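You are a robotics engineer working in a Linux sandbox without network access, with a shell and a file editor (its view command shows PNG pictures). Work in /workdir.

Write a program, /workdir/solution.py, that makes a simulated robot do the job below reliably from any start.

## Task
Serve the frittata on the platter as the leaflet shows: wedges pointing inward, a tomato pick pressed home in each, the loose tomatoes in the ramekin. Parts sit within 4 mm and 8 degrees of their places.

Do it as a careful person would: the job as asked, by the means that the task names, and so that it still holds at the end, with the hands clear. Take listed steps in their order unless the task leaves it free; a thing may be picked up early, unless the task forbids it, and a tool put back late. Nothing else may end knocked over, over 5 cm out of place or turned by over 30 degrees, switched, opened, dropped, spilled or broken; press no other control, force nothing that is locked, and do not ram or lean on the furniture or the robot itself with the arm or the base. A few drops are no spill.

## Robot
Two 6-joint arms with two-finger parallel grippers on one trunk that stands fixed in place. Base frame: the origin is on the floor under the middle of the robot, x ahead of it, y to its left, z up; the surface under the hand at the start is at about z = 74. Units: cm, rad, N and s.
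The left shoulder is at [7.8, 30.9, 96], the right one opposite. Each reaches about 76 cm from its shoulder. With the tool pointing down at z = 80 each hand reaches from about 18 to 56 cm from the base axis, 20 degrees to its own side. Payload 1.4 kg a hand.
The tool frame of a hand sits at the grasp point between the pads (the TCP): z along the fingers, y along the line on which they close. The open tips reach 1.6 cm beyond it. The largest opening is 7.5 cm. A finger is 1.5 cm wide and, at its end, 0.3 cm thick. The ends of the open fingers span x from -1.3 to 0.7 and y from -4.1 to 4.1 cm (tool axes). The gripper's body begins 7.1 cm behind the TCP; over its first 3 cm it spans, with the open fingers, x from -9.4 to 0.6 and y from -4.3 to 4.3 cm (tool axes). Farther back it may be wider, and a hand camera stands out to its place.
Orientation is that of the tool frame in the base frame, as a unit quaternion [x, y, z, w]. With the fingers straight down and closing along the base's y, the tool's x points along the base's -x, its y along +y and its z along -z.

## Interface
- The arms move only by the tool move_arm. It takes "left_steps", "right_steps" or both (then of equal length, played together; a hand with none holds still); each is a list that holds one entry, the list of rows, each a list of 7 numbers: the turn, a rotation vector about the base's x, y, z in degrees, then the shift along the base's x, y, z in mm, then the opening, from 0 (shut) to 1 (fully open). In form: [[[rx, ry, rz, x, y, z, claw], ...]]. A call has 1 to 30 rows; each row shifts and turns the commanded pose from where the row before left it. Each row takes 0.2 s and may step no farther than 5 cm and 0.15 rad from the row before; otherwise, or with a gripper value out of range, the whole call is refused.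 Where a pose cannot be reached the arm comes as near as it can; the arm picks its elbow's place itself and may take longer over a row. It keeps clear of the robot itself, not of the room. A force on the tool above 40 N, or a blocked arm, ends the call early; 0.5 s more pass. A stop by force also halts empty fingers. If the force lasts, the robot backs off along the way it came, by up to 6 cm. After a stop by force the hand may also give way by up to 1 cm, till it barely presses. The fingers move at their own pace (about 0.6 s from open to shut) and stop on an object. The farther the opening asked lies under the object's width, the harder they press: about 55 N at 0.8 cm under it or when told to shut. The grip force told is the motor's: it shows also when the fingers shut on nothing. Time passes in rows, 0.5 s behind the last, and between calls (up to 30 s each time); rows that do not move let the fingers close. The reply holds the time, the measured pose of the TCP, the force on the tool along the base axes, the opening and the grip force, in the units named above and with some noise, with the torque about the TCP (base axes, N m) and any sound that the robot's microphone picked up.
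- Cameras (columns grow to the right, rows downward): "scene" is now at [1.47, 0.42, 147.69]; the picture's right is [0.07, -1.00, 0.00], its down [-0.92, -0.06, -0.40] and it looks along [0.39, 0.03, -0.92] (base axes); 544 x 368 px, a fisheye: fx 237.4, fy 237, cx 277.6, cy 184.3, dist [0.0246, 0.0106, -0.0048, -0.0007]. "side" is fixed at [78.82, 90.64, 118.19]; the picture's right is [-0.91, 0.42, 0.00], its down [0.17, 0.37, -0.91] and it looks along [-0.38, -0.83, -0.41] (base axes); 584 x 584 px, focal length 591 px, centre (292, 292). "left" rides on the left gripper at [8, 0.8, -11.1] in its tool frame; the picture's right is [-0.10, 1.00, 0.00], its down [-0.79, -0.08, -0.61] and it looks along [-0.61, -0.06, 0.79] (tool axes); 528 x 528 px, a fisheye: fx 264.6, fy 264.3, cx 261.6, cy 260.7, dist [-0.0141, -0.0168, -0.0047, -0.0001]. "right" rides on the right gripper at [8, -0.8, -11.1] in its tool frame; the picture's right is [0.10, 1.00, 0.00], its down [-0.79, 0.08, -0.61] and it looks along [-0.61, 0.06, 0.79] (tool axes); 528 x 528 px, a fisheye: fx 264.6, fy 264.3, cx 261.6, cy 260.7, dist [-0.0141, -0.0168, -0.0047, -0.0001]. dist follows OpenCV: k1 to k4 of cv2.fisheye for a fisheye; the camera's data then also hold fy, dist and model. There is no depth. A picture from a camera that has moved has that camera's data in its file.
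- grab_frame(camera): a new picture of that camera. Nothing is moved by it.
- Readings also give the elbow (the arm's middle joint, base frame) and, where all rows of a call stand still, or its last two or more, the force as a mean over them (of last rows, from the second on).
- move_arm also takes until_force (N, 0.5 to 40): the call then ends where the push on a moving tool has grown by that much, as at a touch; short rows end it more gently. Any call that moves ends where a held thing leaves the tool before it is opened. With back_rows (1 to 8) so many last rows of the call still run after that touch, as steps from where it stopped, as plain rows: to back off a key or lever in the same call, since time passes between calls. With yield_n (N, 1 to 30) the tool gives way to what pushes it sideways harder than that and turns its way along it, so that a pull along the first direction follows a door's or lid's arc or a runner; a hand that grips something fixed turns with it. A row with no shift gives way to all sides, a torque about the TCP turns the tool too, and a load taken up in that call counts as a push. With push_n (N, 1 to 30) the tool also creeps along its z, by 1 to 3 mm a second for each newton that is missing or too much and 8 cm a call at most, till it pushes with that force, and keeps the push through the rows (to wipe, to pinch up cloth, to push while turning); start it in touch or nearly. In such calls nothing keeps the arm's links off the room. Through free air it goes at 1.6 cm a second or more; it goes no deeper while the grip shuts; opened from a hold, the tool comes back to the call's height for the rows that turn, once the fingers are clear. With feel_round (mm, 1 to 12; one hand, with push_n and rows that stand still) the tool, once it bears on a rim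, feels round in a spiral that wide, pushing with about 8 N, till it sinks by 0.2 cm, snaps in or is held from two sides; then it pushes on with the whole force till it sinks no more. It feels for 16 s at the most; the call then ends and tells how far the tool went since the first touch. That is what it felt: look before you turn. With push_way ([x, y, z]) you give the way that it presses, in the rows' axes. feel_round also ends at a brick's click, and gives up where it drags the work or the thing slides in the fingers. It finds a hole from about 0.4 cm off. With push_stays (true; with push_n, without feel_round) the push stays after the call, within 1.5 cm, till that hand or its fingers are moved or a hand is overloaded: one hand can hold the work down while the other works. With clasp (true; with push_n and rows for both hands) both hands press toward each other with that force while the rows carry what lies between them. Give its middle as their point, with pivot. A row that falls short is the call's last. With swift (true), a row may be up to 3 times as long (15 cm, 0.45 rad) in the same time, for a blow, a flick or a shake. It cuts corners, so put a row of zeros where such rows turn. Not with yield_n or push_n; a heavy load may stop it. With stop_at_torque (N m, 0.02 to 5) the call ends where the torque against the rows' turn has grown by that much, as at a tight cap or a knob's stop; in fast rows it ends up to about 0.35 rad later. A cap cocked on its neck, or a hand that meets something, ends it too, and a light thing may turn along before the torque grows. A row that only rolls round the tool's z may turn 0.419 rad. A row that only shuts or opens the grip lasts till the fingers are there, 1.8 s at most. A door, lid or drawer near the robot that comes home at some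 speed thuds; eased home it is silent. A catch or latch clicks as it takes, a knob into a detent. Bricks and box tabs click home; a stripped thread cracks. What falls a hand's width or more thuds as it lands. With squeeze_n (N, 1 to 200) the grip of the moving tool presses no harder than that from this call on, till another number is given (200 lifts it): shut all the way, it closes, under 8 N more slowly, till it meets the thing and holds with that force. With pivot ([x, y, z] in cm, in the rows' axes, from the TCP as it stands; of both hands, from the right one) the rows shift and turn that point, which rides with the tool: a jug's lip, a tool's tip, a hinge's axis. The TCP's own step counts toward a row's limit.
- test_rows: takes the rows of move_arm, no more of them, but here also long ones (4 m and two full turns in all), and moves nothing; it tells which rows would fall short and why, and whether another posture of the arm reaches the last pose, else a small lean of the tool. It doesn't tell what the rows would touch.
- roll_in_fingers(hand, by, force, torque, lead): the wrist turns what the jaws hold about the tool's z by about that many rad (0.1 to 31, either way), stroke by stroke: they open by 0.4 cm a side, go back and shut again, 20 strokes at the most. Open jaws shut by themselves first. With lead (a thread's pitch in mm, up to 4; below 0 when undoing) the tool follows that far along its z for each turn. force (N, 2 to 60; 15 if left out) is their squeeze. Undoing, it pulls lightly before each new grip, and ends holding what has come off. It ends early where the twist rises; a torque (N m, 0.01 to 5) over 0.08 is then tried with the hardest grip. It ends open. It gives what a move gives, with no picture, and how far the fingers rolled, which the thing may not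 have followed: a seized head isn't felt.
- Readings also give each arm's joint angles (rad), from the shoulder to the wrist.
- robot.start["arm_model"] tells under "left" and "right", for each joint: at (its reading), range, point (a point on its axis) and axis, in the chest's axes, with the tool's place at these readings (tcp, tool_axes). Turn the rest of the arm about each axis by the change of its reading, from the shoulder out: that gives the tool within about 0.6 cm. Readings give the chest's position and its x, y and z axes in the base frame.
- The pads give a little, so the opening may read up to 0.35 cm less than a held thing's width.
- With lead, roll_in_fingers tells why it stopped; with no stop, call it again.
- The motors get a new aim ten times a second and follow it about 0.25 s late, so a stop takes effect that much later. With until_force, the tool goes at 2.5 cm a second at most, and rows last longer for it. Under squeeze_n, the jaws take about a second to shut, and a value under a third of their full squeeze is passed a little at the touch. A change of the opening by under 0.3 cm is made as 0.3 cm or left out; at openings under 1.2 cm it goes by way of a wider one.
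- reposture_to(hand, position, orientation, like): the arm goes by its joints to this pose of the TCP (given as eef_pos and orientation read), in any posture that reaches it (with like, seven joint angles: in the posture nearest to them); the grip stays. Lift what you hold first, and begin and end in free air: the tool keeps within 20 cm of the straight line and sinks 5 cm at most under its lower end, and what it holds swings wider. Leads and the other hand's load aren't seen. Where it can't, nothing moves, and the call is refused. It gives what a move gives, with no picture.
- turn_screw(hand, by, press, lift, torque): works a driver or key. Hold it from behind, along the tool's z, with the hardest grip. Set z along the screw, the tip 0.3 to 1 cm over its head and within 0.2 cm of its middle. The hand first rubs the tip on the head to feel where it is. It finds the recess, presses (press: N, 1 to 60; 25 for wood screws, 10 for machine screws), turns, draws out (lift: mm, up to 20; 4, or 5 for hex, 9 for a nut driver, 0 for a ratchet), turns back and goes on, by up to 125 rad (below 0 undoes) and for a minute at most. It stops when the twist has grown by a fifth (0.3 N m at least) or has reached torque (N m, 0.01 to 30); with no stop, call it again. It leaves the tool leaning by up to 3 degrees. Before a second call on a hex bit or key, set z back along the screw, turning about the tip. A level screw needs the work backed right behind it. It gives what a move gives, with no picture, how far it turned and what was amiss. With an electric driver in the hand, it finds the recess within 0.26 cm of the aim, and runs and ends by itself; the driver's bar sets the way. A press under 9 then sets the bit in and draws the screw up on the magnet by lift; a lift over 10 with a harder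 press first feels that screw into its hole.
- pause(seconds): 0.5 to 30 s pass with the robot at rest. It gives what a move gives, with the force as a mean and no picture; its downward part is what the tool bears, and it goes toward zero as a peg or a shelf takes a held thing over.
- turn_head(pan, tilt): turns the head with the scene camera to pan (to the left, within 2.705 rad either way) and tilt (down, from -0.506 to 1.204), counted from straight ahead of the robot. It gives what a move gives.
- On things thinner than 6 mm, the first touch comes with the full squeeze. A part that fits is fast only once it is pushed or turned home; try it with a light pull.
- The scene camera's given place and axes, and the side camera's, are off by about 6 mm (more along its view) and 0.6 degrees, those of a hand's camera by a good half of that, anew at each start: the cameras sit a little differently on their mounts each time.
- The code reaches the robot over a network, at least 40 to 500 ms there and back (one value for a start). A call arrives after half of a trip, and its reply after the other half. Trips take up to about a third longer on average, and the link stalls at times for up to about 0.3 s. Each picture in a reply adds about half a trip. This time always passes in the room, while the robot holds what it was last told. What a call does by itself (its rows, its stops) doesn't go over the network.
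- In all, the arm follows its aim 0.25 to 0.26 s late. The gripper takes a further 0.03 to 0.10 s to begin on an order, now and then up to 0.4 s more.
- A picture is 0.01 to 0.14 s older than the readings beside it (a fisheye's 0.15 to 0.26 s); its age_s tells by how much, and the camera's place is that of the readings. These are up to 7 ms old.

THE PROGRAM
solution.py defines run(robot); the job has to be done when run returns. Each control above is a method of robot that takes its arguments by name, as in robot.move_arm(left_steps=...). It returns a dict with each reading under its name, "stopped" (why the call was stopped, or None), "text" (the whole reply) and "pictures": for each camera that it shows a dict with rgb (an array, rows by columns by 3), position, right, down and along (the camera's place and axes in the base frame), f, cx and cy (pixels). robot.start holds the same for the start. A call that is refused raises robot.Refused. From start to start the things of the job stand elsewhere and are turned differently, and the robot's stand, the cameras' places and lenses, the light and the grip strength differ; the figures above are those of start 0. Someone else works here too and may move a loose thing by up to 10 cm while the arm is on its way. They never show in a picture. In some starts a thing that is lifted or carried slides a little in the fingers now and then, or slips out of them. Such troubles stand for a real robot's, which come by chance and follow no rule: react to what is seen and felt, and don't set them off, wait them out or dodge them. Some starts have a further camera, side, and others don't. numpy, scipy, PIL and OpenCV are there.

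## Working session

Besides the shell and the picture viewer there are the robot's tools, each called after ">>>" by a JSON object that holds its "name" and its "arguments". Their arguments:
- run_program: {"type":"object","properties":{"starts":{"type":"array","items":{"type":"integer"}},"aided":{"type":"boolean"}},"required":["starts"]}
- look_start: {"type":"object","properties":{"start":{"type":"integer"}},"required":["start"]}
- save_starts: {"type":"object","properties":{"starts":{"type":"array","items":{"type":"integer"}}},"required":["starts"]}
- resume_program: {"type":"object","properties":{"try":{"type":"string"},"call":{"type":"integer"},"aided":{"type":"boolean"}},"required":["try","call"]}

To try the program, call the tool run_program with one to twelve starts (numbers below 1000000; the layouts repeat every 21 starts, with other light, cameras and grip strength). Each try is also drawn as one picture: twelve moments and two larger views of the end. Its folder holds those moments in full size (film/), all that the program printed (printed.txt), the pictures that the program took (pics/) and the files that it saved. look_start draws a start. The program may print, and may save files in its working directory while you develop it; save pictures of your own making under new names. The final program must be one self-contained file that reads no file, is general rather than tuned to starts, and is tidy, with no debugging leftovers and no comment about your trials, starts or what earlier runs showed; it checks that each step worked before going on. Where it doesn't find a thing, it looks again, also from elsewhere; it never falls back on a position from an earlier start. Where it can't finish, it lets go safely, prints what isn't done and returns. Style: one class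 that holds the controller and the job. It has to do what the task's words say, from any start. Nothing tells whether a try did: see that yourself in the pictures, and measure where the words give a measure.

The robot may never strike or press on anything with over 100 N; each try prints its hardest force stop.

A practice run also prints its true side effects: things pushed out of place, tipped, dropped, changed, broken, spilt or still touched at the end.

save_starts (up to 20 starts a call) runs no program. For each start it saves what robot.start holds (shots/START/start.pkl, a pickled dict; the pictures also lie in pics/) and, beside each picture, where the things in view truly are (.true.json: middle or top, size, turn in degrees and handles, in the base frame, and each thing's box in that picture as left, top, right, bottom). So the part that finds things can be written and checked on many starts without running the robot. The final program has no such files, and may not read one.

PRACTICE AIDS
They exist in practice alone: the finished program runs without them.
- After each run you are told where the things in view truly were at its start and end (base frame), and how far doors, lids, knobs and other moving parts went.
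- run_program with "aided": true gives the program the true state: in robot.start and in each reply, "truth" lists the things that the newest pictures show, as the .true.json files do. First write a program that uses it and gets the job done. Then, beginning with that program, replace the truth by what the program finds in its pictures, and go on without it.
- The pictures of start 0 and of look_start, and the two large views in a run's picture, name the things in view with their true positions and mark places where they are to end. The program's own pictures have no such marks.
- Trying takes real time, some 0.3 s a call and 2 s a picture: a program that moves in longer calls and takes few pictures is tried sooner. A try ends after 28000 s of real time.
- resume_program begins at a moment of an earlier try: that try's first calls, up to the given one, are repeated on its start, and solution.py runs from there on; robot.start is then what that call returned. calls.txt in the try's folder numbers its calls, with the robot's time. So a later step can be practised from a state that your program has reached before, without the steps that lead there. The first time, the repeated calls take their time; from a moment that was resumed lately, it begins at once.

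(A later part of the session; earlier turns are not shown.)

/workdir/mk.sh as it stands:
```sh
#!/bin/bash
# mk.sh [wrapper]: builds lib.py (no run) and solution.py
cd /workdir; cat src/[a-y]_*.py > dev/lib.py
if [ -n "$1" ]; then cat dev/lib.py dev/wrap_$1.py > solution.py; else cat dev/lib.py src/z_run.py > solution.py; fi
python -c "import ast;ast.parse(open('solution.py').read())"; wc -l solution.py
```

```bash
cd /workdir; cat src/g_handle.py
```

```text
    # ------------------------------------------------------------ handling things

    def take_up(self, grasp):
        """Looks at the thing from above its grasp, goes down, grips it and lifts it; tells whether it did.

        A flat look tells too little of the distance, so for such a grasp the thing is inspected first and planned for anew.
        """
        arm, thing, planned = grasp.arm, grasp.thing, grasp.thing.pose
        if not thing.inspected and unit(pos(backed(grasp.tool, HOVER) @ arm.seat) - pos(planned))[2] < 0.6:
            self.inspect(arm, thing)
            return False
        arm.claw, thing.tries = grasp.gap / FULL_GAP, thing.tries + 1
        self.hover(arm, grasp.tool)
        self.observe(arm, [thing], [] if thing.inspected else [thing])
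        if has_shifted(thing, planned):
            self.inspect(arm, thing)
            raise RuntimeError("the %s has shifted" % thing.kind)
        if not self.grip(grasp, shifted(grasp.tool, pos(thing.pose) - pos(planned))):
            self.fingers(arm, grasp.gap)
            self.rise(arm)
            self.lose(thing)
            raise RuntimeError("the grip on the %s failed" % thing.kind)
        self.observe(arm, [thing], [thing], 12, felt=True)
        arm.load, arm.held, arm.grip = thing, centred(arm, thing, inverse(true_pose(arm)) @ thing.pose), arm.gap
        self.scene.things, thing.origin, thing.home, thing.inspected = but(self.scene.things, thing), thing.pose, False, False
        self.rise(arm)
        return True

    def grip(self, grasp, tool):
        """Goes down to this pose, or onto the table if that is just below, and closes the fingers; tells whether they hold the thing."""
        arm, squeeze = grasp.arm, {"wedge": SNUGLY, "ramekin": FIRMLY}.get(grasp.thing.kind)
        self.descend(arm, tool)
        if hand_points(tool, grasp.gap)[:, 2].min() < TABLE + 0.2:
            self.line(arm, shifted(tool, -0.4 * UP), touching=True)
        if norm(pos(true_pose(arm)) - pos(tool)) > 0.7 or not self.close_on(arm, grasp.width):
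            return False
        least = 0.9 * arm.gap - 0.15
        if squeeze:
            # Under a limit on the squeeze, the fingers keep up the grip even if the thing shifts in them.
            self.fingers(arm, 0, squeeze)
        return arm.gap > least

    def choose_release(self, arm, places):
        arm.load.pose = true_pose(arm) @ arm.held
        release = plan_release(self.scene, arm, places())
        if release is None:
            raise RuntimeError("the %s cannot be set down as it is held" % arm.load.kind)
        return release

    def set_down(self, arm, places, focus=()):
        """Sets what the hand holds on the best of the places, which a function lists, and looks where it came to lie."""
        thing = arm.load
        for _ in range(3):
            release = self.choose_release(arm, places)
            if norm(twist_to(true_pose(arm), raised(arm, release.frame @ inverse(arm.held), HOVER)) * [6, 6, 6, 1, 1, 1]) < 2:
                break
            self.hover(arm, release.frame @ inverse(arm.held))
            self.observe(arm, focus)
        local = inverse(self.platter.pose) @ release.frame

        def goal(height):
            return raised(arm, self.platter.pose @ local @ inverse(arm.held), height)

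        self.line(arm, goal(1.5))
        if focus:
            self.observe(arm, focus)
        self.settle(arm, goal(0.6), 0.15, pos(arm.held), 2)
        self.line(arm, goal(-0.1), touching=True)
        self.settle(arm, goal(-0.1), 0.15, pos(arm.held), 3, touching=True)
        self.let_go(arm, release.gap)
        thing.pose = self.platter.pose @ local
        thing.pose = shifted(thing.pose, -fall(thing) * UP)
        if topples(thing):
            self.lose(thing)
        elif among(self.platter, focus):
            self.inspect(arm, thing)
        else:
            self.observe(arm, [*focus, thing], [thing], 12)

    def let_go(self, arm, gap):
        arm.load.pose = true_pose(arm) @ arm.held
        self.scene.things.append(arm.load)
        arm.load = None
        self.fingers(arm, gap)
        self.rise(arm)

    def lay_aside(self, arm, user):
        """Lays what the hand holds where it is handy for the arm that is to use it and no lost thing can be, or else where it was."""
        arm.load.pose, arm.load.tries = true_pose(arm) @ arm.held, arm.load.tries - 1
        spare = spare_places(self.scene, arm, user, arm.load, 30)
        for thing in self.lost:
            spare.costs += 200 * (norm(pos(spare.frames) - pos(thing.pose)) < thing.parts[0].size + 15)
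        frames, costs = np.vstack([spare.frames, [arm.load.origin]]), np.r_[spare.costs, 150]
        self.set_down(arm, lambda: choice(np.vstack([frames, shifted(frames, 0.5 * UP)]), np.r_[costs, costs + 10]))

    def shove(self, arm, push):
        thing = push.thing
        if not thing.inspected:
            return self.inspect(arm, thing)
        arm.claw, thing.tries = 0.0, thing.tries + 1
        self.hover(arm, push.start)
        self.observe(arm, [thing])
        self.descend(arm, push.start)
        self.line(arm, push.end, 0.4, touching=True)
        self.line(arm, shifted(true_pose(arm), 0.8 * unit(pos(push.start) - pos(push.end)) + 0.5 * UP), touching=True)
        self.rise(arm)
        thing.pose = push.after
        self.lose(thing)

    def slide_platter(self, goal):
        """Pinches the rim and draws the platter to a place."""
        way, planned = (goal - pos(self.platter.pose)) * [1, 1, 0], pos(self.platter.pose)
        pinches = [pinch for pinch in (plan_slide(self.scene, arm, self.platter, way) for arm in self.arms) if pinch]
        if not pinches:
            raise RuntimeError("the platter's rim cannot be reached")
        pinch = min(pinches, key=lambda pinch: pinch.cost)
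        arm, pinch.arm.claw = pinch.arm, RIM_GAP / FULL_GAP
        self.hover(arm, pinch.tool)
        self.observe(arm, [self.platter], [self.platter])
        if norm(pos(self.platter.pose) - planned) > 1:
            raise RuntimeError("the platter has shifted")
        self.descend(arm, shifted(pinch.tool, pos(self.platter.pose) - planned - 0.15 * UP))
        self.fingers(arm, 0, 30)
        start, frame, gone = true_pose(arm), self.platter.pose, 0.0
        try:
            for _ in range(int(norm(way) / 2.5) + 4):
                # Steps are added to the command, so that the soft joints keep the load that they have taken up.
                step = joint_angles(arm, shifted(start, min(gone + 2.5, norm(way)) * unit(way) - 0.2 * UP)) - true_angles(arm)
                if not 0.15 < arm.gap < 1.4 or not self.send([arm], [arm.command + np.outer(steady(10), step)]):
                    raise RuntimeError("the hand is not on the rim")
                gone = (apply(true_pose(arm), FINGERTIP) - apply(start, FINGERTIP)) @ unit(way)
                self.move_platter(shifted(frame, gone * unit(way)))
                if gone > norm(way) - 0.4:
                    break
        finally:
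            self.relax([arm])
            self.fingers(arm, RIM_GAP)
            self.rise(arm)
            self.observe(arm, [self.platter], [self.platter])

    def pivot(self, arm):
        """While one hand holds a pick lightly by its tomato, a fingertip of the other swings its stick downward."""
        helper = self.other(arm)
        tool, rotation = plan_pivot(self.scene, arm, helper)
        self.park(helper)
        self.travel(arm, joint_angles(arm, tool))

        def pegs(angles, backs):
            return joint_angles(helper, peg_poses(true_pose(arm), arm.held, rotation, angles, backs))

        helper.claw, aim = 0.0, TIP_ANGLE
        self.travel(helper, pegs(tip_angle(arm.held) + deg(30), 7)[0], meeting=True)
        self.sight_pick(arm)
        for _ in range(3):
            side = np.sign(tip_angle(arm.held) - TIP_ANGLE)
            first, last = tip_angle(arm.held) + side * deg(32), aim + side * deg(6)
            self.swing(helper, pegs(first, 2.5)[0])
            self.follow([helper], [np.vstack([pegs(first, [1.6, 0.8, 0.2]), pegs(first + eased(16) * (last - first), 0)])], touching=True)
            self.follow([helper], [pegs(last + side * deg(14), [0, 0, 1, 2.5, 4.5, 6, 7])], touching=True)
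            self.fingers(arm, 0, FIRMLY)
            self.sight_pick(arm)
            if abs(tip_angle(arm.held) - TIP_ANGLE) < deg(10):
                return self.park(helper)
            aim -= np.clip(tip_angle(arm.held) - TIP_ANGLE, -0.25, 0.25)
            self.fingers(arm, 0, GENTLY)
        raise RuntimeError("the pick does not turn in the fingers")

    def press_home(self, arm):
        """Pushes down at the tip of the held pick, harder and harder, until it is heard to snap in.

        The joints give way as far as the push loads them. The robot may stop the hand for that, but the push has acted by then.
        """
        rest, give = arm.command, jacobian(arm, arm.reading, apply(arm.held, PICK_TIP))[:3].T @ -UP / STIFFNESS
        for force in range(5, 36, 5):
            self.send([arm], [arm.command + np.outer([0.25, 0.5, 0.75, 1, 1, 1], rest + force * give - arm.command)])
            snapped = "snap" in self.reply["text"]
            if snapped or not arm.load:
                break
        self.relax([arm])
        if not snapped:
            raise RuntimeError("the pick did not go home")

    def enter_hole(self, arm, wedge):
        """Lowers the tip of the held pick into the hole.

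        Where it stalls, it is tried a little nearer and farther. The hole's funnel draws the wedge toward
        a tip that is off, which tells where to aim.
        """
        def goal(height):
            upright = turn_between(rot(true_pose(arm)) @ arm.held[:3, 2], UP) @ rot(true_pose(arm))
            return placed(upright, pos(arm.held), apply(wedge.pose, PICK_SEAT) + height * UP + aim + offset * polar(heading(upright[:, 2])))

        aim = np.zeros(3)
        for offset in (0, -0.2, 0.3, -0.5, 0.6, -0.2, 0.2):
            hole = apply(wedge.pose, HOLE)
            self.line(arm, goal(2.8), touching=True)
            self.observe(arm, [wedge], [wedge])
            aim = np.clip(aim + bool(offset) * (hole - apply(wedge.pose, HOLE)) * [1, 1, 0], -0.4, 0.4)
            self.settle(arm, goal(2.5), 0.1, apply(arm.held, PICK_TIP))
            self.line(arm, goal(0.7), 0.4, touching=True)
            if apply(true_pose(arm), pos(arm.held))[2] < apply(wedge.pose, PICK_SEAT)[2] + 1.3:
                return self.line(arm, goal(-0.1), touching=True)
            self.line(arm, shifted(true_pose(arm), 1.5 * UP), touching=True)
        raise RuntimeError("the pick missed the hole")

    def pierce(self, arm, wedge):
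        """Leads the held pick into the hole of a wedge and presses it home."""
        release = self.choose_release(arm, lambda: pick_places(wedge, arm.held))
        self.hover(arm, shifted(release.frame @ inverse(arm.held), 1.5 * UP))
        self.observe(arm, [wedge], [wedge])
        self.enter_hole(arm, wedge)
        self.press_home(arm)
        wedge.pose = shifted(wedge.pose, (apply(true_pose(arm), pos(arm.held)) - apply(wedge.pose, PICK_SEAT)) * [1, 1, 0])
        arm.load, wedge.parts, wedge.home, wedge.tries = None, PIERCED_WEDGE, False, 0
        self.true_up(arm, wedge)
        self.fingers(arm, release.gap)
        self.rise(arm)
        self.inspect(arm, wedge)

    def true_up(self, arm, wedge):
        """Piercing draws a wedge a little aside; the hand lifts it by its pick just clear of the floor and centres it in its slot."""
        self.observe(arm, [wedge], [wedge], 12, felt=True)
        held, lack = inverse(true_pose(arm)) @ wedge.pose, twist_to(wedge.pose, nearest_slot(self.platter, wedge)) * [0, 0, 1, 1, 1, 0]
        if norm(lack * [0, 0, 2, 1, 1, 0]) > 0.15:
            goal = shifted(nudged(wedge.pose, lack), 0.2 * UP) @ inverse(held)
            self.line(arm, goal, touching=True)
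            self.settle(arm, goal, 0.08, pos(held), touching=True)
            wedge.pose = nudged(wedge.pose, twist_to(wedge.pose, true_pose(arm) @ held) * [0, 0, 1, 1, 1, 0])
```

```bash
cd /workdir; cat src/h_job.py src/z_run.py; cat dev/wrap_dev.py
```

```text
    # ------------------------------------------------------------ the job

    def best_grasp(self, arm, things, places, limit):
        """A good grasp on one of the things, the nearest first; `places` tells for each where it is to go."""
        options = []
        for thing in things:
            grasp = plan_grasp(self.scene, arm, thing, places(thing), limit)
            if grasp:
                grasp.cost += 1.5 * thing.tries
                options.append(grasp)
                if grasp.cost < 1.5:
                    break
        return min(options, key=lambda grasp: grasp.cost, default=None)

    def fetch(self, arm, kind, places):
        """Takes up a thing of this kind; where none can be taken as it lies, makes one handier. Tells whether the hand holds one."""
        things = sorted(self.all(kind, home=False), key=lambda thing: norm(pos(thing.pose) - pos(self.platter.pose)))
        things = self.strays(kind)[:1] or things
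        grasp = self.best_grasp(arm, [thing for thing in things if not on_its_side(thing)], lambda thing: places, 7)
        if grasp is None:
            self.make_handy(arm, things)
        return bool(grasp) and self.take_up(grasp)

    def make_handy(self, user, things):
        """Moves one of the things to a free place near the arm that is to use it, or else gives one a push."""
        for wedge in filter(on_its_side, things):
            self.find_hole(user, wedge)
        options = []
        for arm in (user, self.other(user)):
            if all(grasp.cost > 3 for grasp in options):
                options += filter(None, [self.best_grasp(arm, things, lambda thing: spare_places(self.scene, arm, user, thing), 20)])
        grasp = min(options, key=lambda grasp: grasp.cost, default=None)
        for thing in things:
            if thing.kind in SHOVES and (grasp is None or grasp.cost > 14 + 3 * thing.tries):
                push = plan_shove(self.scene, user, thing)
                if push:
                    return self.shove(user, push)
        if grasp is None:
            self.lose(things[0])
            raise RuntimeError("no %s can be reached" % things[0].kind)
        if self.take_up(grasp):
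            self.lay_aside(grasp.arm, user)

    def find_hole(self, arm, wedge):
        """Looks at both faces of a wedge on its side, and turns its model so that the face with the hole is its top."""
        flips, views = pose(about(0, FLIPS), np.zeros(3)), []
        for face in wedge.pose @ flips:
            self.travel(arm, viewpoint(self.scene, arm, apply(face, HOLE), (), unit(face[:3, 2] + 0.6 * UP), (4, 7)))
            views.append(self.look(arm))
        self.refit(views, [wedge], [wedge])
        depths = [hole_depth(views, face, but(self.scene.things, wedge)) for face in wedge.pose @ flips]
        wedge.pose, wedge.hole_seen = wedge.pose @ flips[np.argmax(depths)], np.ptp(depths) > 0.15

    def clear(self, things):
        """Lays one of these things aside; tells whether there was any."""
        for thing in things:
            if thing.tries < 4:
                thing.tries += 1
                self.make_handy(self.left if thing.kind == "wedge" else self.right, [thing])
                return True
        return False

    def bring_platter(self, goal):
        """Takes one step toward having the platter at a place."""
        lane = np.linspace(pos(self.platter.pose), goal, 12)
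        beside = [thing for thing in self.all(*ORDER) if not rides(self.platter, thing)]
        if not self.clear(thing for thing in beside if in_the_way(thing, lane)):
            self.slide_platter(goal)
            for thing in beside:
                if rim_gap(thing, lane) < 0.3:
                    self.lose(thing)

    def strays(self, *kinds):
        """The things of these kinds that lie on or against the platter, but not in their place."""
        return [thing for thing in self.all(*kinds, home=False) if rim_gap(thing, pos(self.platter.pose)) < 0.3]

    def serve(self, kind):
        ahead, aside, _ = pos(self.platter.pose) - self.scene.lane[-1]
        if not -4 < ahead < 2.5 or abs(aside) > 3.5:
            self.bring_platter(self.scene.lane[-1])
        elif not self.clear(self.strays(*ORDER[ORDER.index(kind) + 1:])):
            getattr(self, "serve_" + kind)()

    def serve_ramekin(self):
        if self.fetch(self.right, "ramekin", ramekin_places(self.platter)):
            self.set_down(self.right, lambda: ramekin_places(self.platter), [self.platter])

    def serve_tomato(self):
        ramekin = self.all("ramekin", home=True)[0]
        if self.fetch(self.right, "tomato", None):
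            self.set_down(self.right, lambda: tomato_places(self.right, self.platter, ramekin, self.all("tomato")), [ramekin])

    def serve_wedge(self):
        """Fills the slot in which a wedge lies amiss, or else the farthest empty one."""
        spots, strays = pos(slots(self.platter)), self.strays("wedge")[:1]
        costs = norm(spots - pos(strays[0].pose)) if strays else -norm(spots - self.left.base)
        for wedge in but(self.all("wedge"), *strays):
            costs[distance_to(wedge, spots) < 2.2] = np.inf

        def places():
            return choice(slots(self.platter)[[costs.argmin()]])

        if np.isinf(costs.min()):
            self.make_handy(self.left, strays)
        elif self.fetch(self.left, "wedge", places()):
            self.set_down(self.left, places, [self.platter])

    def bare_wedges(self):
        return [wedge for wedge in self.all("wedge", home=True) if not pierced(wedge)]

    def serve_pick(self):
        arm = self.right
        wedge = max(self.bare_wedges(), key=lambda wedge: norm(pos(wedge.pose) - arm.base))
        if self.fetch(arm, "pick", None):
            self.pivot(arm)
            self.pierce(arm, wedge)

    def take_stock(self):
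        """Marks what is in its place; a thing is set anew for less than would undo that mark."""
        for pick, wedge in itertools.product(self.all("pick"), self.all("wedge")):
            if norm(pos(pick.pose) - apply(wedge.pose, PICK_SEAT)) < 0.3:
                self.scene.things, wedge.parts = but(self.scene.things, pick), PIERCED_WEDGE
        for kind in ORDER:
            for thing in self.all(kind):
                thing.home = in_place(self.scene.things, self.platter, thing, 0.22 + 0.03 * thing.tries + 0.08 * thing.home)

    def search(self, kind):
        self.searches[kind] += 1
        self.survey()

    def check(self):
        self.inspect(self.right, self.platter, 3)
        self.checked = True

    def next_step(self):
        """The name of the first thing that is still to be done and has not failed too often, and the method for it."""
        self.take_stock()
        ready = {"ramekin": True, "tomato": self.all("ramekin", home=True), "wedge": True, "pick": self.bare_wedges()}
        for kind in ORDER:
            if ready[kind] and self.failures[kind] < PATIENCE:
                if self.all(kind, home=False):
                    return kind, lambda: self.serve(kind)
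                if missing(self.scene.things, kind) and self.searches[kind] < 2:
                    return kind, lambda: self.search(kind)
        return (None, None) if self.checked or self.failures["check"] >= PATIENCE else ("check", self.check)

    def recover(self):
        """Frees the hands after a step went wrong, and looks for whatever got lost."""
        for arm in self.arms:
            if arm.load and (arm.gap < 0.4 * arm.grip or arm.squeeze < 0.5):
                self.lose_load(arm)
            if not arm.load and arm.squeeze > 0.5 and arm.gap > 0.1:
                self.fingers(arm, arm.gap + 1.4)
            if clearance(self.scene, arm, true_angles(arm)[None], arm.gap, load_points(arm))[0] < 1.5:
                self.rise(arm)
        for arm in self.arms:
            if arm.load:
                self.lay_aside(arm, arm)
        while self.lost:
            thing = self.lost.pop()
            if missing(self.scene.things, thing.kind):
                self.seek(thing)

    def step(self):
        """Does the next step; tells whether there was one."""
        name = "recovery"
        try:
            if self.failures[name] < PATIENCE and (self.troubled or self.lost):
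                self.recover()
            self.troubled = False
            name, action = (None, None) if any(arm.load for arm in self.arms) else self.next_step()
            if name:
                self.checked = False
                action()
        except (RuntimeError, ValueError, self.robot.Refused) as trouble:
            print("trying again:", trouble)
            self.failures[name] += 1
            self.troubled = True
        return name is not None

    def begin(self):
        self.survey()
        self.scene.lane = np.linspace(pos(self.platter.pose), workplace(self.scene, self.arms, self.platter), 12)

    def withdraw(self, arm):
        """Lowers and lets go of whatever the hand still holds, and takes the hand away."""
        try:
            if arm.load:
                height = apply(true_pose(arm), load_points(arm))[:, 2].min() - TABLE
                self.line(arm, shifted(true_pose(arm), -height * UP), touching=True)
                self.let_go(arm, arm.gap + 1.5)
            self.park(arm)
        except (RuntimeError, self.robot.Refused) as trouble:
            print("the %s hand is not clear: %s" % (arm.name, trouble))

    def report(self):
        served = Counter(thing.kind for thing in self.all(*ORDER, home=True))
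        served["pick"] = sum(map(pierced, self.scene.things))
        undone = ["%s (%d of %d)" % (kind, COUNTS[kind] - served[kind], COUNTS[kind]) for kind in ORDER if served[kind] < COUNTS[kind]]
        print("not in place: " + ", ".join(undone) if undone else "the frittata is served")

    def do_job(self):
        try:
            self.begin()
            for _ in range(MOST_STEPS):
                if not self.step():
                    break
        except (RuntimeError, self.robot.Refused) as trouble:
            print("giving up:", trouble)
        for arm in self.arms:
            self.withdraw(arm)
        self.report()


def run(robot):
    FrittataServer(robot).do_job()


import pickle, copy, os, json, time, glob, traceback, sys
np.set_printoptions(precision=2, suppress=True, linewidth=220)
DBG = None
def dbg(*a):
    print(*a, file=DBG, flush=True)
class Counting:
    def __init__(s, robot, n): s.r, s.n, s.start, s.Refused, s.truth, s.clock = robot, n, robot.start, robot.Refused, [], 0
    def __getattr__(s, name):
        f = getattr(s.r, name)
        def call(**k):
            r = f(**k); s.n += 1; s.clock = r.get("clock", s.clock)
            if r.get("truth"): s.truth = r["truth"]
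            for ln in r["text"].split("\n"):
                if name != "grab_frame" and not ln.startswith(('clock', 'left_', 'right_', 'chest', 'head pan', 'left joints allow', 'right joints allow', 'stops so far')): dbg('   TEXT', s.n, ln[:200])
            return r
        return call
def yawd(T): return round(float(np.degrees(heading(T[:3, 0]))), 1)
class Dev(FrittataServer):
    def say(s, *a): dbg('[%d %.0fs]' % (s.robot.n, s.robot.clock), *a)
    def truth_of(s, t):
        m = [u for u in s.robot.truth if u['name'].split()[-1] == t.kind]
        if not m: return ''
        u = min(m, key=lambda u: norm(np.array(u['centre']) - pos(t.pose)))
        return 'true %s %s/%s' % (u['centre'], u['yaw'], u['tilt'])
    def overlay(s, view, tag):
        k = 1.5; im = cv2.resize((255 * (view.rgb[..., ::-1] / 255.) ** .75).astype(np.uint8), None, fx=k, fy=k, interpolation=cv2.INTER_CUBIC)
        for t in s.scene.things + [a.load for a in s.arms if a.load]:
            for part in t.parts:
                P, _ = outline(part, apply(inverse(t.pose), pos(view.eye)))
                for p in project(view, apply(t.pose, P))[::2]: cv2.circle(im, tuple(np.int32((p.clip(-999, 2000) * k - .5) * 16)), 12, (255, 255, 0), -1, cv2.LINE_AA, 4)
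        os.makedirs('ov', exist_ok=True); cv2.imwrite('ov/%04d_%s.jpg' % (s.robot.n, tag), im)
    def observe(s, arm, focus=(), loose=(), *a, **k):
        before = [t.pose for t in focus]; held = arm.held; s.seen = None
        state = copy.deepcopy(dict(arms=s.arms, things=s.scene.things, focus=focus, loose=loose, platter=s.platter))
        try: return super().observe(arm, focus, loose, *a, **k)
        finally:
            v = s.seen; s.overlay(v, arm.name[0])
            os.makedirs('obs', exist_ok=True); pickle.dump((state, arm.name, s.pic, s.robot.truth), open('obs/%04d.pkl' % s.robot.n, 'wb'))
            s.say('  obs', arm.name[0], 'slack', v.slack * 1e3, *['| %s %s %s d%s m%.2f/%d %s' % (t.kind, pos(t.pose), yawd(t.pose), twist_to(b, t.pose) * [57, 57, 57, 1, 1, 1], t.match, t.due, s.truth_of(t)) for t, b in zip(focus, before)],
                  *(['| HELD %s at %s d%s m%.2f/%d b%.0f %s' % (pos(arm.held), pos(true_pose(arm) @ arm.held), twist_to(held, arm.held) * [57, 57, 57, 1, 1, 1], arm.load.match, arm.load.due, np.degrees(tip_angle(arm.held)), s.truth_of(arm.load))] if arm.load else []))
    def inspect(s, arm, thing, *a):
        b = thing.pose; s.views = []; s.pics = []; state = copy.deepcopy(dict(arms=s.arms, things=s.scene.things, platter=s.platter, thing=thing))
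        try: super().inspect(arm, thing, *a)
        finally:
            os.makedirs('ins', exist_ok=True); pickle.dump((state, arm.name, s.pics, [v.way for v in s.views], s.robot.truth), open('ins/%04d.pkl' % s.robot.n, 'wb'))
            for i, v in enumerate(s.views): s.overlay(v, 'i%d' % i)
            L = inverse(s.platter.pose) @ thing.pose; k = (np.floor(heading(pos(L)) / SECTOR) + .5) * SECTOR
            s.say('  INSPECT', thing.kind, 'd', twist_to(b, thing.pose) * [57, 57, 57, 1, 1, 1], 'm%.2f/%d' % (thing.match, thing.due), 'local', pos(L) @ about(2, k) - [9.08, 0, 2.1] if thing.kind == 'wedge' else pos(L), '%.0f' % np.degrees(wrap(heading(L[:3, 0]) - k)), 'platter', pos(s.platter.pose), yawd(s.platter.pose), 'elev', [round(np.degrees(np.arcsin(unit(pos(v.eye) - pos(thing.pose))[2]))) for v in s.views]); s.views = []
    def sight_pick(s, arm):
        b = arm.held; s.views = []; s.pics = []; state = copy.deepcopy(dict(arms=s.arms, things=s.scene.things))
        try: super().sight_pick(arm)
        finally:
            arm.load.pose = s.views[0].tool @ arm.held; v = s.views[1]; v.slack = v.arm.slack; v.tool, v.eye = mounted(v, v.arm.flaws)
            for i, v in enumerate(s.views): s.overlay(v, 's%d' % i)
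            os.makedirs('two', exist_ok=True); pickle.dump((state, s.pics, s.robot.truth), open('two/%04d.pkl' % s.robot.n, 'wb'))
            s.say('  SIGHT', pos(arm.held), 'b%.0f->%.0f' % tuple(np.degrees([tip_angle(b), tip_angle(arm.held)])), 'y%.2f' % arm.held[1, 2], 'at', pos(arm.load.pose), 'tilt %.0f' % np.degrees(np.arccos(arm.load.pose[2, 2])), s.truth_of(arm.load), 'hs', v.slack * 1e3)
    def line(s, arm, goal, *a, **k):
        super().line(arm, goal, *a, **k)
        if arm.load and arm.load.kind == 'pick': s.say('  line lack', pos(goal @ arm.held) - pos(true_pose(arm) @ arm.held), s.reply[arm.name + '_ft_force'])
    def look(s, arm):
        s.pic = s.robot.grab_frame(camera=arm.name)["pictures"][arm.name]; s.pics = getattr(s, 'pics', [])[-4:] + [s.pic]; s.seen = make_view(s.pic, arm, s.other(arm)); arm.reading = s.seen.reading; s.views = getattr(s, 'views', [])[-4:] + [s.seen]; return s.seen
    def follow(s, arms, paths, touching=False, **k):
        pre = [dict(hand=a.name, n=s.robot.n, q0=a.reading, c0=a.command, w0=a.way, t0=true_angles(a), goal=np.array(p)[-1], rows=len(p), touching=touching) for a, p in zip(arms, paths)]
        try: super().follow(arms, paths, touching, **k)
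        finally:
            with open('follow.pkl', 'ab') as f:
                for a, d in zip(arms, pre): pickle.dump(dict(d, q1=a.reading, c1=a.command, w1=a.way, t1=true_angles(a), F=s.reply[a.name + '_ft_force'], loads=joint_loads(a, a.reading)), f)
    def send(s, arms, commands, **k):
        r = super().send(arms, commands, **k)
        if getattr(s, 'pressing', 0): a = arms[0]; s.say('  press', s.reply[a.name + '_ft_force'], apply(true_pose(a), pos(a.held)))
        if getattr(s, 'verbose', 0):
            a = arms[0]; J = jacobian(a, a.reading, FINGERTIP); dq = a.command - a.reading
            s.say('   send', a.name[0], apply(true_pose(a), FINGERTIP), 'dq', dq * 1e3, 'F', np.linalg.lstsq(J[:3].T, dq * STIFFNESS, rcond=None)[0], s.reply[a.name + '_ft_force'], a.gap)
        return r
    def settle(s, arm, goal, *a, **k):
        n = s.robot.n; super().settle(arm, goal, *a, **k); p = a[1] if len(a) > 1 else PAD; s.say('  settle', arm.name[0], s.robot.n - n, apply(goal, p) - apply(true_pose(arm), p))
    def fingers(s, arm, gap, *a):
        super().fingers(arm, gap, *a); s.say('  fingers %.2f' % gap, *a, (arm.gap, arm.squeeze))
    def find_hole(s, arm, wedge):
        s.views = []
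        try: super().find_hole(arm, wedge)
        finally:
            for i, v in enumerate(s.views): s.overlay(v, 'h%d' % i)
            s.say('  HOLE', [hole_depth(s.views, wedge.pose @ pose(about(0, a), np.zeros(3)), but(s.scene.things, wedge)) for a in FLIPS], wedge.hole_seen, wedge.pose[:3, 2], 'm%.2f' % wedge.match)
    def press_home(s, arm):
        s.pressing = True
        try: super().press_home(arm)
        finally: s.pressing = False
    def take_up(s, g):
        R = rot(g.tool) @ DOWNWARD; bank = np.arcsin(R[2, 1]); yaw = heading(R[:, 1]) - np.pi / 2; m = (about(2, yaw) @ about(0, bank)).T @ R
        s.say('TAKE', g.arm.name, g.thing.kind, pos(g.thing.pose), 'gap %.1f cost %.1f' % (g.gap, g.cost), 'ybt', np.degrees([wrap(yaw), bank, np.arctan2(m[2, 0], m[0, 0])]).round(), 'at', apply(inverse(g.thing.pose) @ g.tool, PAD), 'I' * g.thing.inspected); return super().take_up(g)
    def choose_release(s, arm, places):
        r = super().choose_release(arm, places); s.say('  release', pos(r.frame), yawd(r.frame), 'gap %.1f cost %.1f' % (r.gap, r.cost)); return r
    def tr(s, tag=''):
        s.robot.grab_frame(camera='scene'); T = s.robot.truth; p = [u for u in T if 'platter' in u['name']][0]; a = np.radians(p['yaw'] + 90); out = []
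        for u in T:
            d = np.array(u['centre']) - p['centre']
            if 'wedge' in u['name'] and norm(d[:2]) < 13:
                k = int(np.floor((heading(d) - a) / SECTOR)) % 6; mid = (k + .5) * SECTOR + a; out.append((k, *((d @ about(2, mid))[:2] - [9.08, 0]).round(1).tolist(), round(np.degrees(wrap(np.radians(u['yaw']) - mid)))))
        s.say('TR', tag, p['centre'], p['yaw'], sorted(out))
    def save(s):
        for a in s.arms: a.seen = None
        d = {k: v for k, v in vars(s).items() if k not in ('robot', 'seen', 'pic', 'reply', 'views', 'pics')}; d['scene'] = Record(things=s.scene.things, field=None, lane=s.scene.lane); d['reply'] = {k: v for k, v in s.reply.items() if k != 'pictures'}
        if getattr(s, 'field_id', None) != id(s.scene.field):
            s.field_id = id(s.scene.field); s.field_file = d['field_file'] = os.path.abspath('field%d.npy' % s.robot.n); np.save(s.field_file, s.scene.field.astype(np.float16))
        os.makedirs('ck', exist_ok=True); pickle.dump((s.robot.n, d), open('ck/%04d.pkl' % s.robot.n, 'wb'))
for name in ('pivot', 'pierce', 'true_up', 'slide_platter', 'shove', 'seek', 'survey', 'recover', 'lay_aside', 'set_down', 'park'):
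    def make(name):
        def f(s, *a, **k):
            s.say(name.upper()); return getattr(FrittataServer, name)(s, *a, **k)
        return f
    setattr(Dev, name, make(name))
def run(robot):
    global DBG
    DBG = open('dbg.txt', 'w'); cfg = json.load(open('/workdir/dev/cfg.json')); t0 = time.time()
    if robot.start['clock'] > 0.5:
        n, d = pickle.load(open(cfg['resume'], 'rb')); s = Dev.__new__(Dev); vars(s).update(d); s.robot = Counting(robot, n)
        s.checked = False; s.searches = getattr(s, 'searches', Counter())
        s.scene.field = np.load(s.field_file).astype(np.float32); s.field_id = id(s.scene.field)
        for t in s.scene.things: t.parts = PIERCED_WEDGE if pierced(t) else SHAPES[t.kind]
        for t in s.scene.things: t.hole_seen = False; t.inspected = getattr(t, 'inspected', False)
        for a in s.arms: a.midlines = getattr(a, 'midlines', [0.0])
        for a in s.arms: a.rival = arm_spheres(s.other(a), joint_angles(s.other(a), HOME[s.other(a).name]))
        if n == 48: s.scene.lane = np.linspace(pos(s.platter.pose), workplace(s.scene, s.arms, s.platter), 12)
    else:
        s = Dev(Counting(robot, 0)); s.begin(); s.say('found', {k: len(s.all(k)) for k in COUNTS}, pos(s.platter.pose), yawd(s.platter.pose), s.scene.lane[-1])
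    import builtins; old = builtins.print
    def both(*a, **k):
        if 'file' not in k: s.say('PRINT', *a)
        old(*a, **k)
    globals()['print'] = both
    try:
        if cfg.get('script'): exec(open(cfg["script"]).read(), dict(globals(), s=s))
        else:
            for i in range(cfg.get('steps', 200)):
                s.save(); s.say('STEP', i, {k: len(s.all(k, home=True)) for k in ORDER}, sum(map(pierced, s.scene.things)), 'real %.0f' % (time.time() - t0))
                if not s.step(): break
                if sum(s.failures.values()) > cfg.get('fails', 99): break
            s.save(); [s.withdraw(a) for a in s.arms]; s.report(); s.tr('end')
        s.save()
    except Exception:
        dbg(traceback.format_exc()); old(traceback.format_exc()[-700:])
    old('calls', s.robot.n, [len(s.all(k, home=True)) for k in ORDER[:3]], sum(map(pierced, s.scene.things)), 'real %.0f' % (time.time() - t0))
```

```bash
cd /workdir; cat lg.sh tk.sh rs.sh; ./tk.sh 050_start4 | cut -c1-230 | head -150
```

```text
#!/bin/bash
# lg.sh RUN [from call] [to call] [width]
f=/workdir/runs/$1/dbg.txt; [ -f $f ] || f=$(ls -d /workdir/runs/$1*/dbg.txt | tail -1)
sed 's/slack \[[^]]*\]//; s/  */ /g; s/\[ /[/g; s/ \]/]/g' $f | awk -v a=${2:-0} -v b=${3:-99999} '{ if (match($0,/^\[[0-9]+/)) n=substr($0,2,RLENGTH-1)+0; if (n>=a && n<=b) print }' | cut -c1-${4:-330}
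#!/bin/bash
# tk.sh RUN: compact story of a run
/workdir/lg.sh $1 | grep "TAKE\|fingers\|PRINT\|TEXT\|SHOVE\|INSPECT\|SEEK\|SURVEY\|LAY_ASIDE\|SLIDE" | python3 -c "
import sys,re
out=''
for l in sys.stdin:
    n=re.match(r'\[(\d+)',l); n=n[1] if n else ''
    if 'TAKE' in l:
        m=re.search(r'TAKE (.)\w+ (\w+) \[(\S+) (\S+) (\S+)\] gap \S+ cost (\S+)',l); out+='\n%s %s %s (%.0f,%.0f,%.1f) c%s'%(n,m[1],m[2],*map(float,m.groups()[2:5]),m[6]); k=0
    elif 'fingers' in l:
        m=re.search(r'\((\S+), (\S+)\)',l)
        if float(m[2])>0.45 or len(re.findall(r'200',l)): out+=' %s/%s'%m.groups() if float(m[2])>0.45 else ' o'
    elif 'INSPECT' in l:
        m=re.search(r'INSPECT (\w+).*m(\S+)/\d+ local \[(\S+) (\S+) (\S+)\] (\S+)',l); out+=' I(%s %s %s %s)'%m.groups()[2:] if m[1]=='wedge' and abs(float(m[3]))<3 else ' I'
    elif 'PRINT' in l: out+=' !%s:%s'%(n,l.split('PRINT')[1].replace('trying again: ','').replace('; the commanded pose is now the measured one','').strip()[:60])
    elif 'TEXT' in l: out+=' '+(l.split('heard:')[1].strip() if 'heard' in l else 'T')
    else: out+=' '+l.split()[-1]
print(out)"
#!/bin/bash
# rs.sh RUN CALL [steps] [fails] [script]
cd /workdir; f=$(ls -d runs/$1*/ck/$(printf %04d $2).pkl); echo "{\"resume\":\"/workdir/$f\",\"steps\":${3:-200},\"fails\":${4:-2},\"script\":\"$5\"}" > dev/cfg.json; cat dev/cfg.json; ./mk.sh dev
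 SURVEY
48 r pick (34,-9,75.2) c1.6 2.33/2.0 LAY_ASIDE SLIDE_PLATTER 0.55/29.4
88 r ramekin (72,-39,74.0) c1.6 I
92 r ramekin (72,-39,74.0) c1.6 0.48/2.7 0.35/23.8 I !122:the ramekin is not where it was SEEK
128 r ramekin (43,-6,75.2) c1.5 0.44/7.2 0.4/23.8 I
148 r tomato (38,-30,75.2) c0.0 2.33/1.9
165 r tomato (32,-36,75.2) c0.0 2.29/3.3
183 r tomato (29,-45,75.2) c0.0 2.33/2.7 o
202 r tomato (43,-54,75.2) c0.1 I
206 r tomato (43,-54,75.2) c0.1 2.29/3.0
227 l wedge (39,30,76.1) c2.6 I
231 l wedge (39,30,76.1) c2.6 3.74/8.0 3.65/13.2 I(0.03 0.14 -0.02 -1)
256 l wedge (47,13,76.2) c3.4 I !260:the wedge is not where it was SEEK
266 l wedge (53,15,76.5) c2.8 I
270 l wedge (53,15,76.5) c2.8 3.67/6.8 3.61/12.9 I(0.04 0.09 -0.01 -0)
292 l wedge (37,14,75.3) c3.2 3.67/4.1 3.54/10.5 I(0.1 0.24 -0.01 -1)
316 l wedge (50,-2,76.1) c4.8 3.85/11.7 3.85/11.8 I(0.04 0.07 -0.01 -1)
339 l wedge (58,32,76.5) c1.8 5.06/7.6 4.99/12.7 I(0.12 -0.08 0.01 -0)
363 l wedge (61,21,76.5) c0.4 I
367 l wedge (60,21,76.5) c0.4 5.04/3.2 4.88/9.1 I(0.14 -0.03 0. 1) SHOVE I
397 l wedge (70,27,75.3) c13.0 3.59/0.8 3.52/0.8 3.32/1.5 3.06/12.0 LAY_ASIDE
422 l wedge (31,52,75.3) c1.1 5.06/1.6 4.82/13.0 I(-0.06 -0.07 0.01 0)
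445 r pick (40,-40,75.2) c0.9 2.33/2.5 2.18/16.7 snap I(0.22 0.03 -0.04 0)
487 l wedge (51,-2,76.1) c3.4 3.81/12.9 3.81/13.1 I(0.09 0.05 -0.01 2)
510 r pick (53,-45,75.2) c0.1 2.31/3.0 2.18/17.5 snap I(0.15 -0.1 -0.05 1)
552 r pick (27,10,75.2) c1.6 2.33/2.7 2.18/17.5 snap I(0.07 0.08 -0.02 -1)
595 r pick (62,-50,75.2) c5.0 2.35/4.5 2.18/16.9 snap I(0.13 -0.15 0.21 0)
642 r pick (45,-30,75.8) c4.1 2.33/2.7 LAY_ASIDE
658 r pick (33,-48,75.2) c0.1 2.29/4.0 2.18/16.4 snap I(-0.28 0.22 -0.02 0)
704 l wedge (43,-16,76.1) c2.9 T 3.67/2.8 3.54/9.7 I(-0.35 -0. -0.01 -1)
732 l wedge (43,-16,76.1) c4.1 3.74/5.2 3.63/12.0 !745:the platter is not where it was LAY_ASIDE SEEK SURVEY T !796:stopped in row 18 (right hand): the arm was blocked
796 l wedge (32,52,75.3) c3.9 I
800 l wedge (32,52,75.3) c3.9 3.7/4.0 3.59/10.8 T !811:stopped in row 24 (right hand): the arm was blocked LAY_ASIDE
817 l wedge (31,52,75.3) c3.9 I
821 l wedge (31,52,75.3) c3.9 3.78/10.8 3.76/10.9 I(-0.33 0.17 -0.01 0)
845 l wedge (51,-11,76.0) c2.6 3.67/5.8 3.59/12.4 I(0.27 -0.02 0. 10)
868 l wedge (43,2,76.1) c0.0 5.04/3.3 4.91/8.9 I(0.22 -0.12 -0.01 2)
891 l wedge (35,-2,76.2) c0.4 5.13/7.9 5.04/12.4 I(0. 0.06 0.01 -0)
912 l wedge (51,-2,76.0) c3.2 5.08/4.9 4.99/10.9 I(0.03 0.07 -0.01 1)
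933 l wedge (43,-16,76.1) c5.5 3.72/8.1 3.63/12.2 I(-0.17 -0.13 -0.03 -7)
957 l wedge (51,-12,76.1) c4.2 3.76/7.6 3.67/12.5 I(0.04 0.38 -0.02 1)
976 l wedge (42,-16,76.1) c7.0 3.74/8.7 3.74/8.4 I(-0.22 -0.26 -0.02 5)
1001 l wedge (51,-11,76.1) c5.6 3.72/4.5 3.63/12.3 I(0.13 0.22 -0.03 2)
1021 r pick (23,-24,75.2) c4.3 2.6/0.7 2.55/2.9 LAY_ASIDE
1044 r pick (33,-48,75.2) c0.1 2.31/3.0 2.18/16.4 snap I(-0.14 0.09 -0.02 1) I
1101 l wedge (35,-12,76.0) c0.5 5.1/10.4 5.1/10.2 I(-0.05 -0.52 -0.01 -3)
1128 l wedge (42,2,76.0) c1.5 5.06/2.5 4.91/9.3 I(-0.18 0.51 -0. 3)
1151 l wedge (35,-3,76.1) c1.9 5.17/8.7 5.17/8.7 I(0.19 0.08 0.01 -7)
1175 l wedge (50,-3,76.0) c4.5 5.06/5.9 4.97/11.8 I(0.13 0.55 -0.02 4)
1201 l wedge (42,-16,76.0) c8.4 3.63/4.4 3.52/11.0 I(-0.2 -0.53 -0.01 -5)
1223 l wedge (51,-12,76.0) c7.1 3.72/4.5 3.61/11.7 I(-0.03 0.69 -0.04 4)
1244 l wedge (42,2,76.0) c3.0 5.04/3.2 4.91/8.6 I(0.08 0.14 -0.03 0)
1264 l wedge (34,-2,76.1) c3.2 5.06/2.7 4.91/8.8 I(0.15 -0.57 0.02 -4)
1284 l wedge (35,-11,76.1) c2.0 5.15/8.1 5.06/13.8 I(-0.09 -0.07 0. -0)
1311 l wedge (42,-16,76.1) c10.0 3.74/10.5 3.74/10.7 I(-0.18 -0.15 -0.01 6)
1332 l wedge (35,-2,76.1) c4.9 5.06/7.3 4.99/13.3 I(0.07 0.01 0.02 -2)
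1359 l wedge (43,-16,76.1) c11.3 3.67/5.3 3.59/12.0 I(-0.21 -0.18 -0.01 3) I !1394:the frittata is served
```

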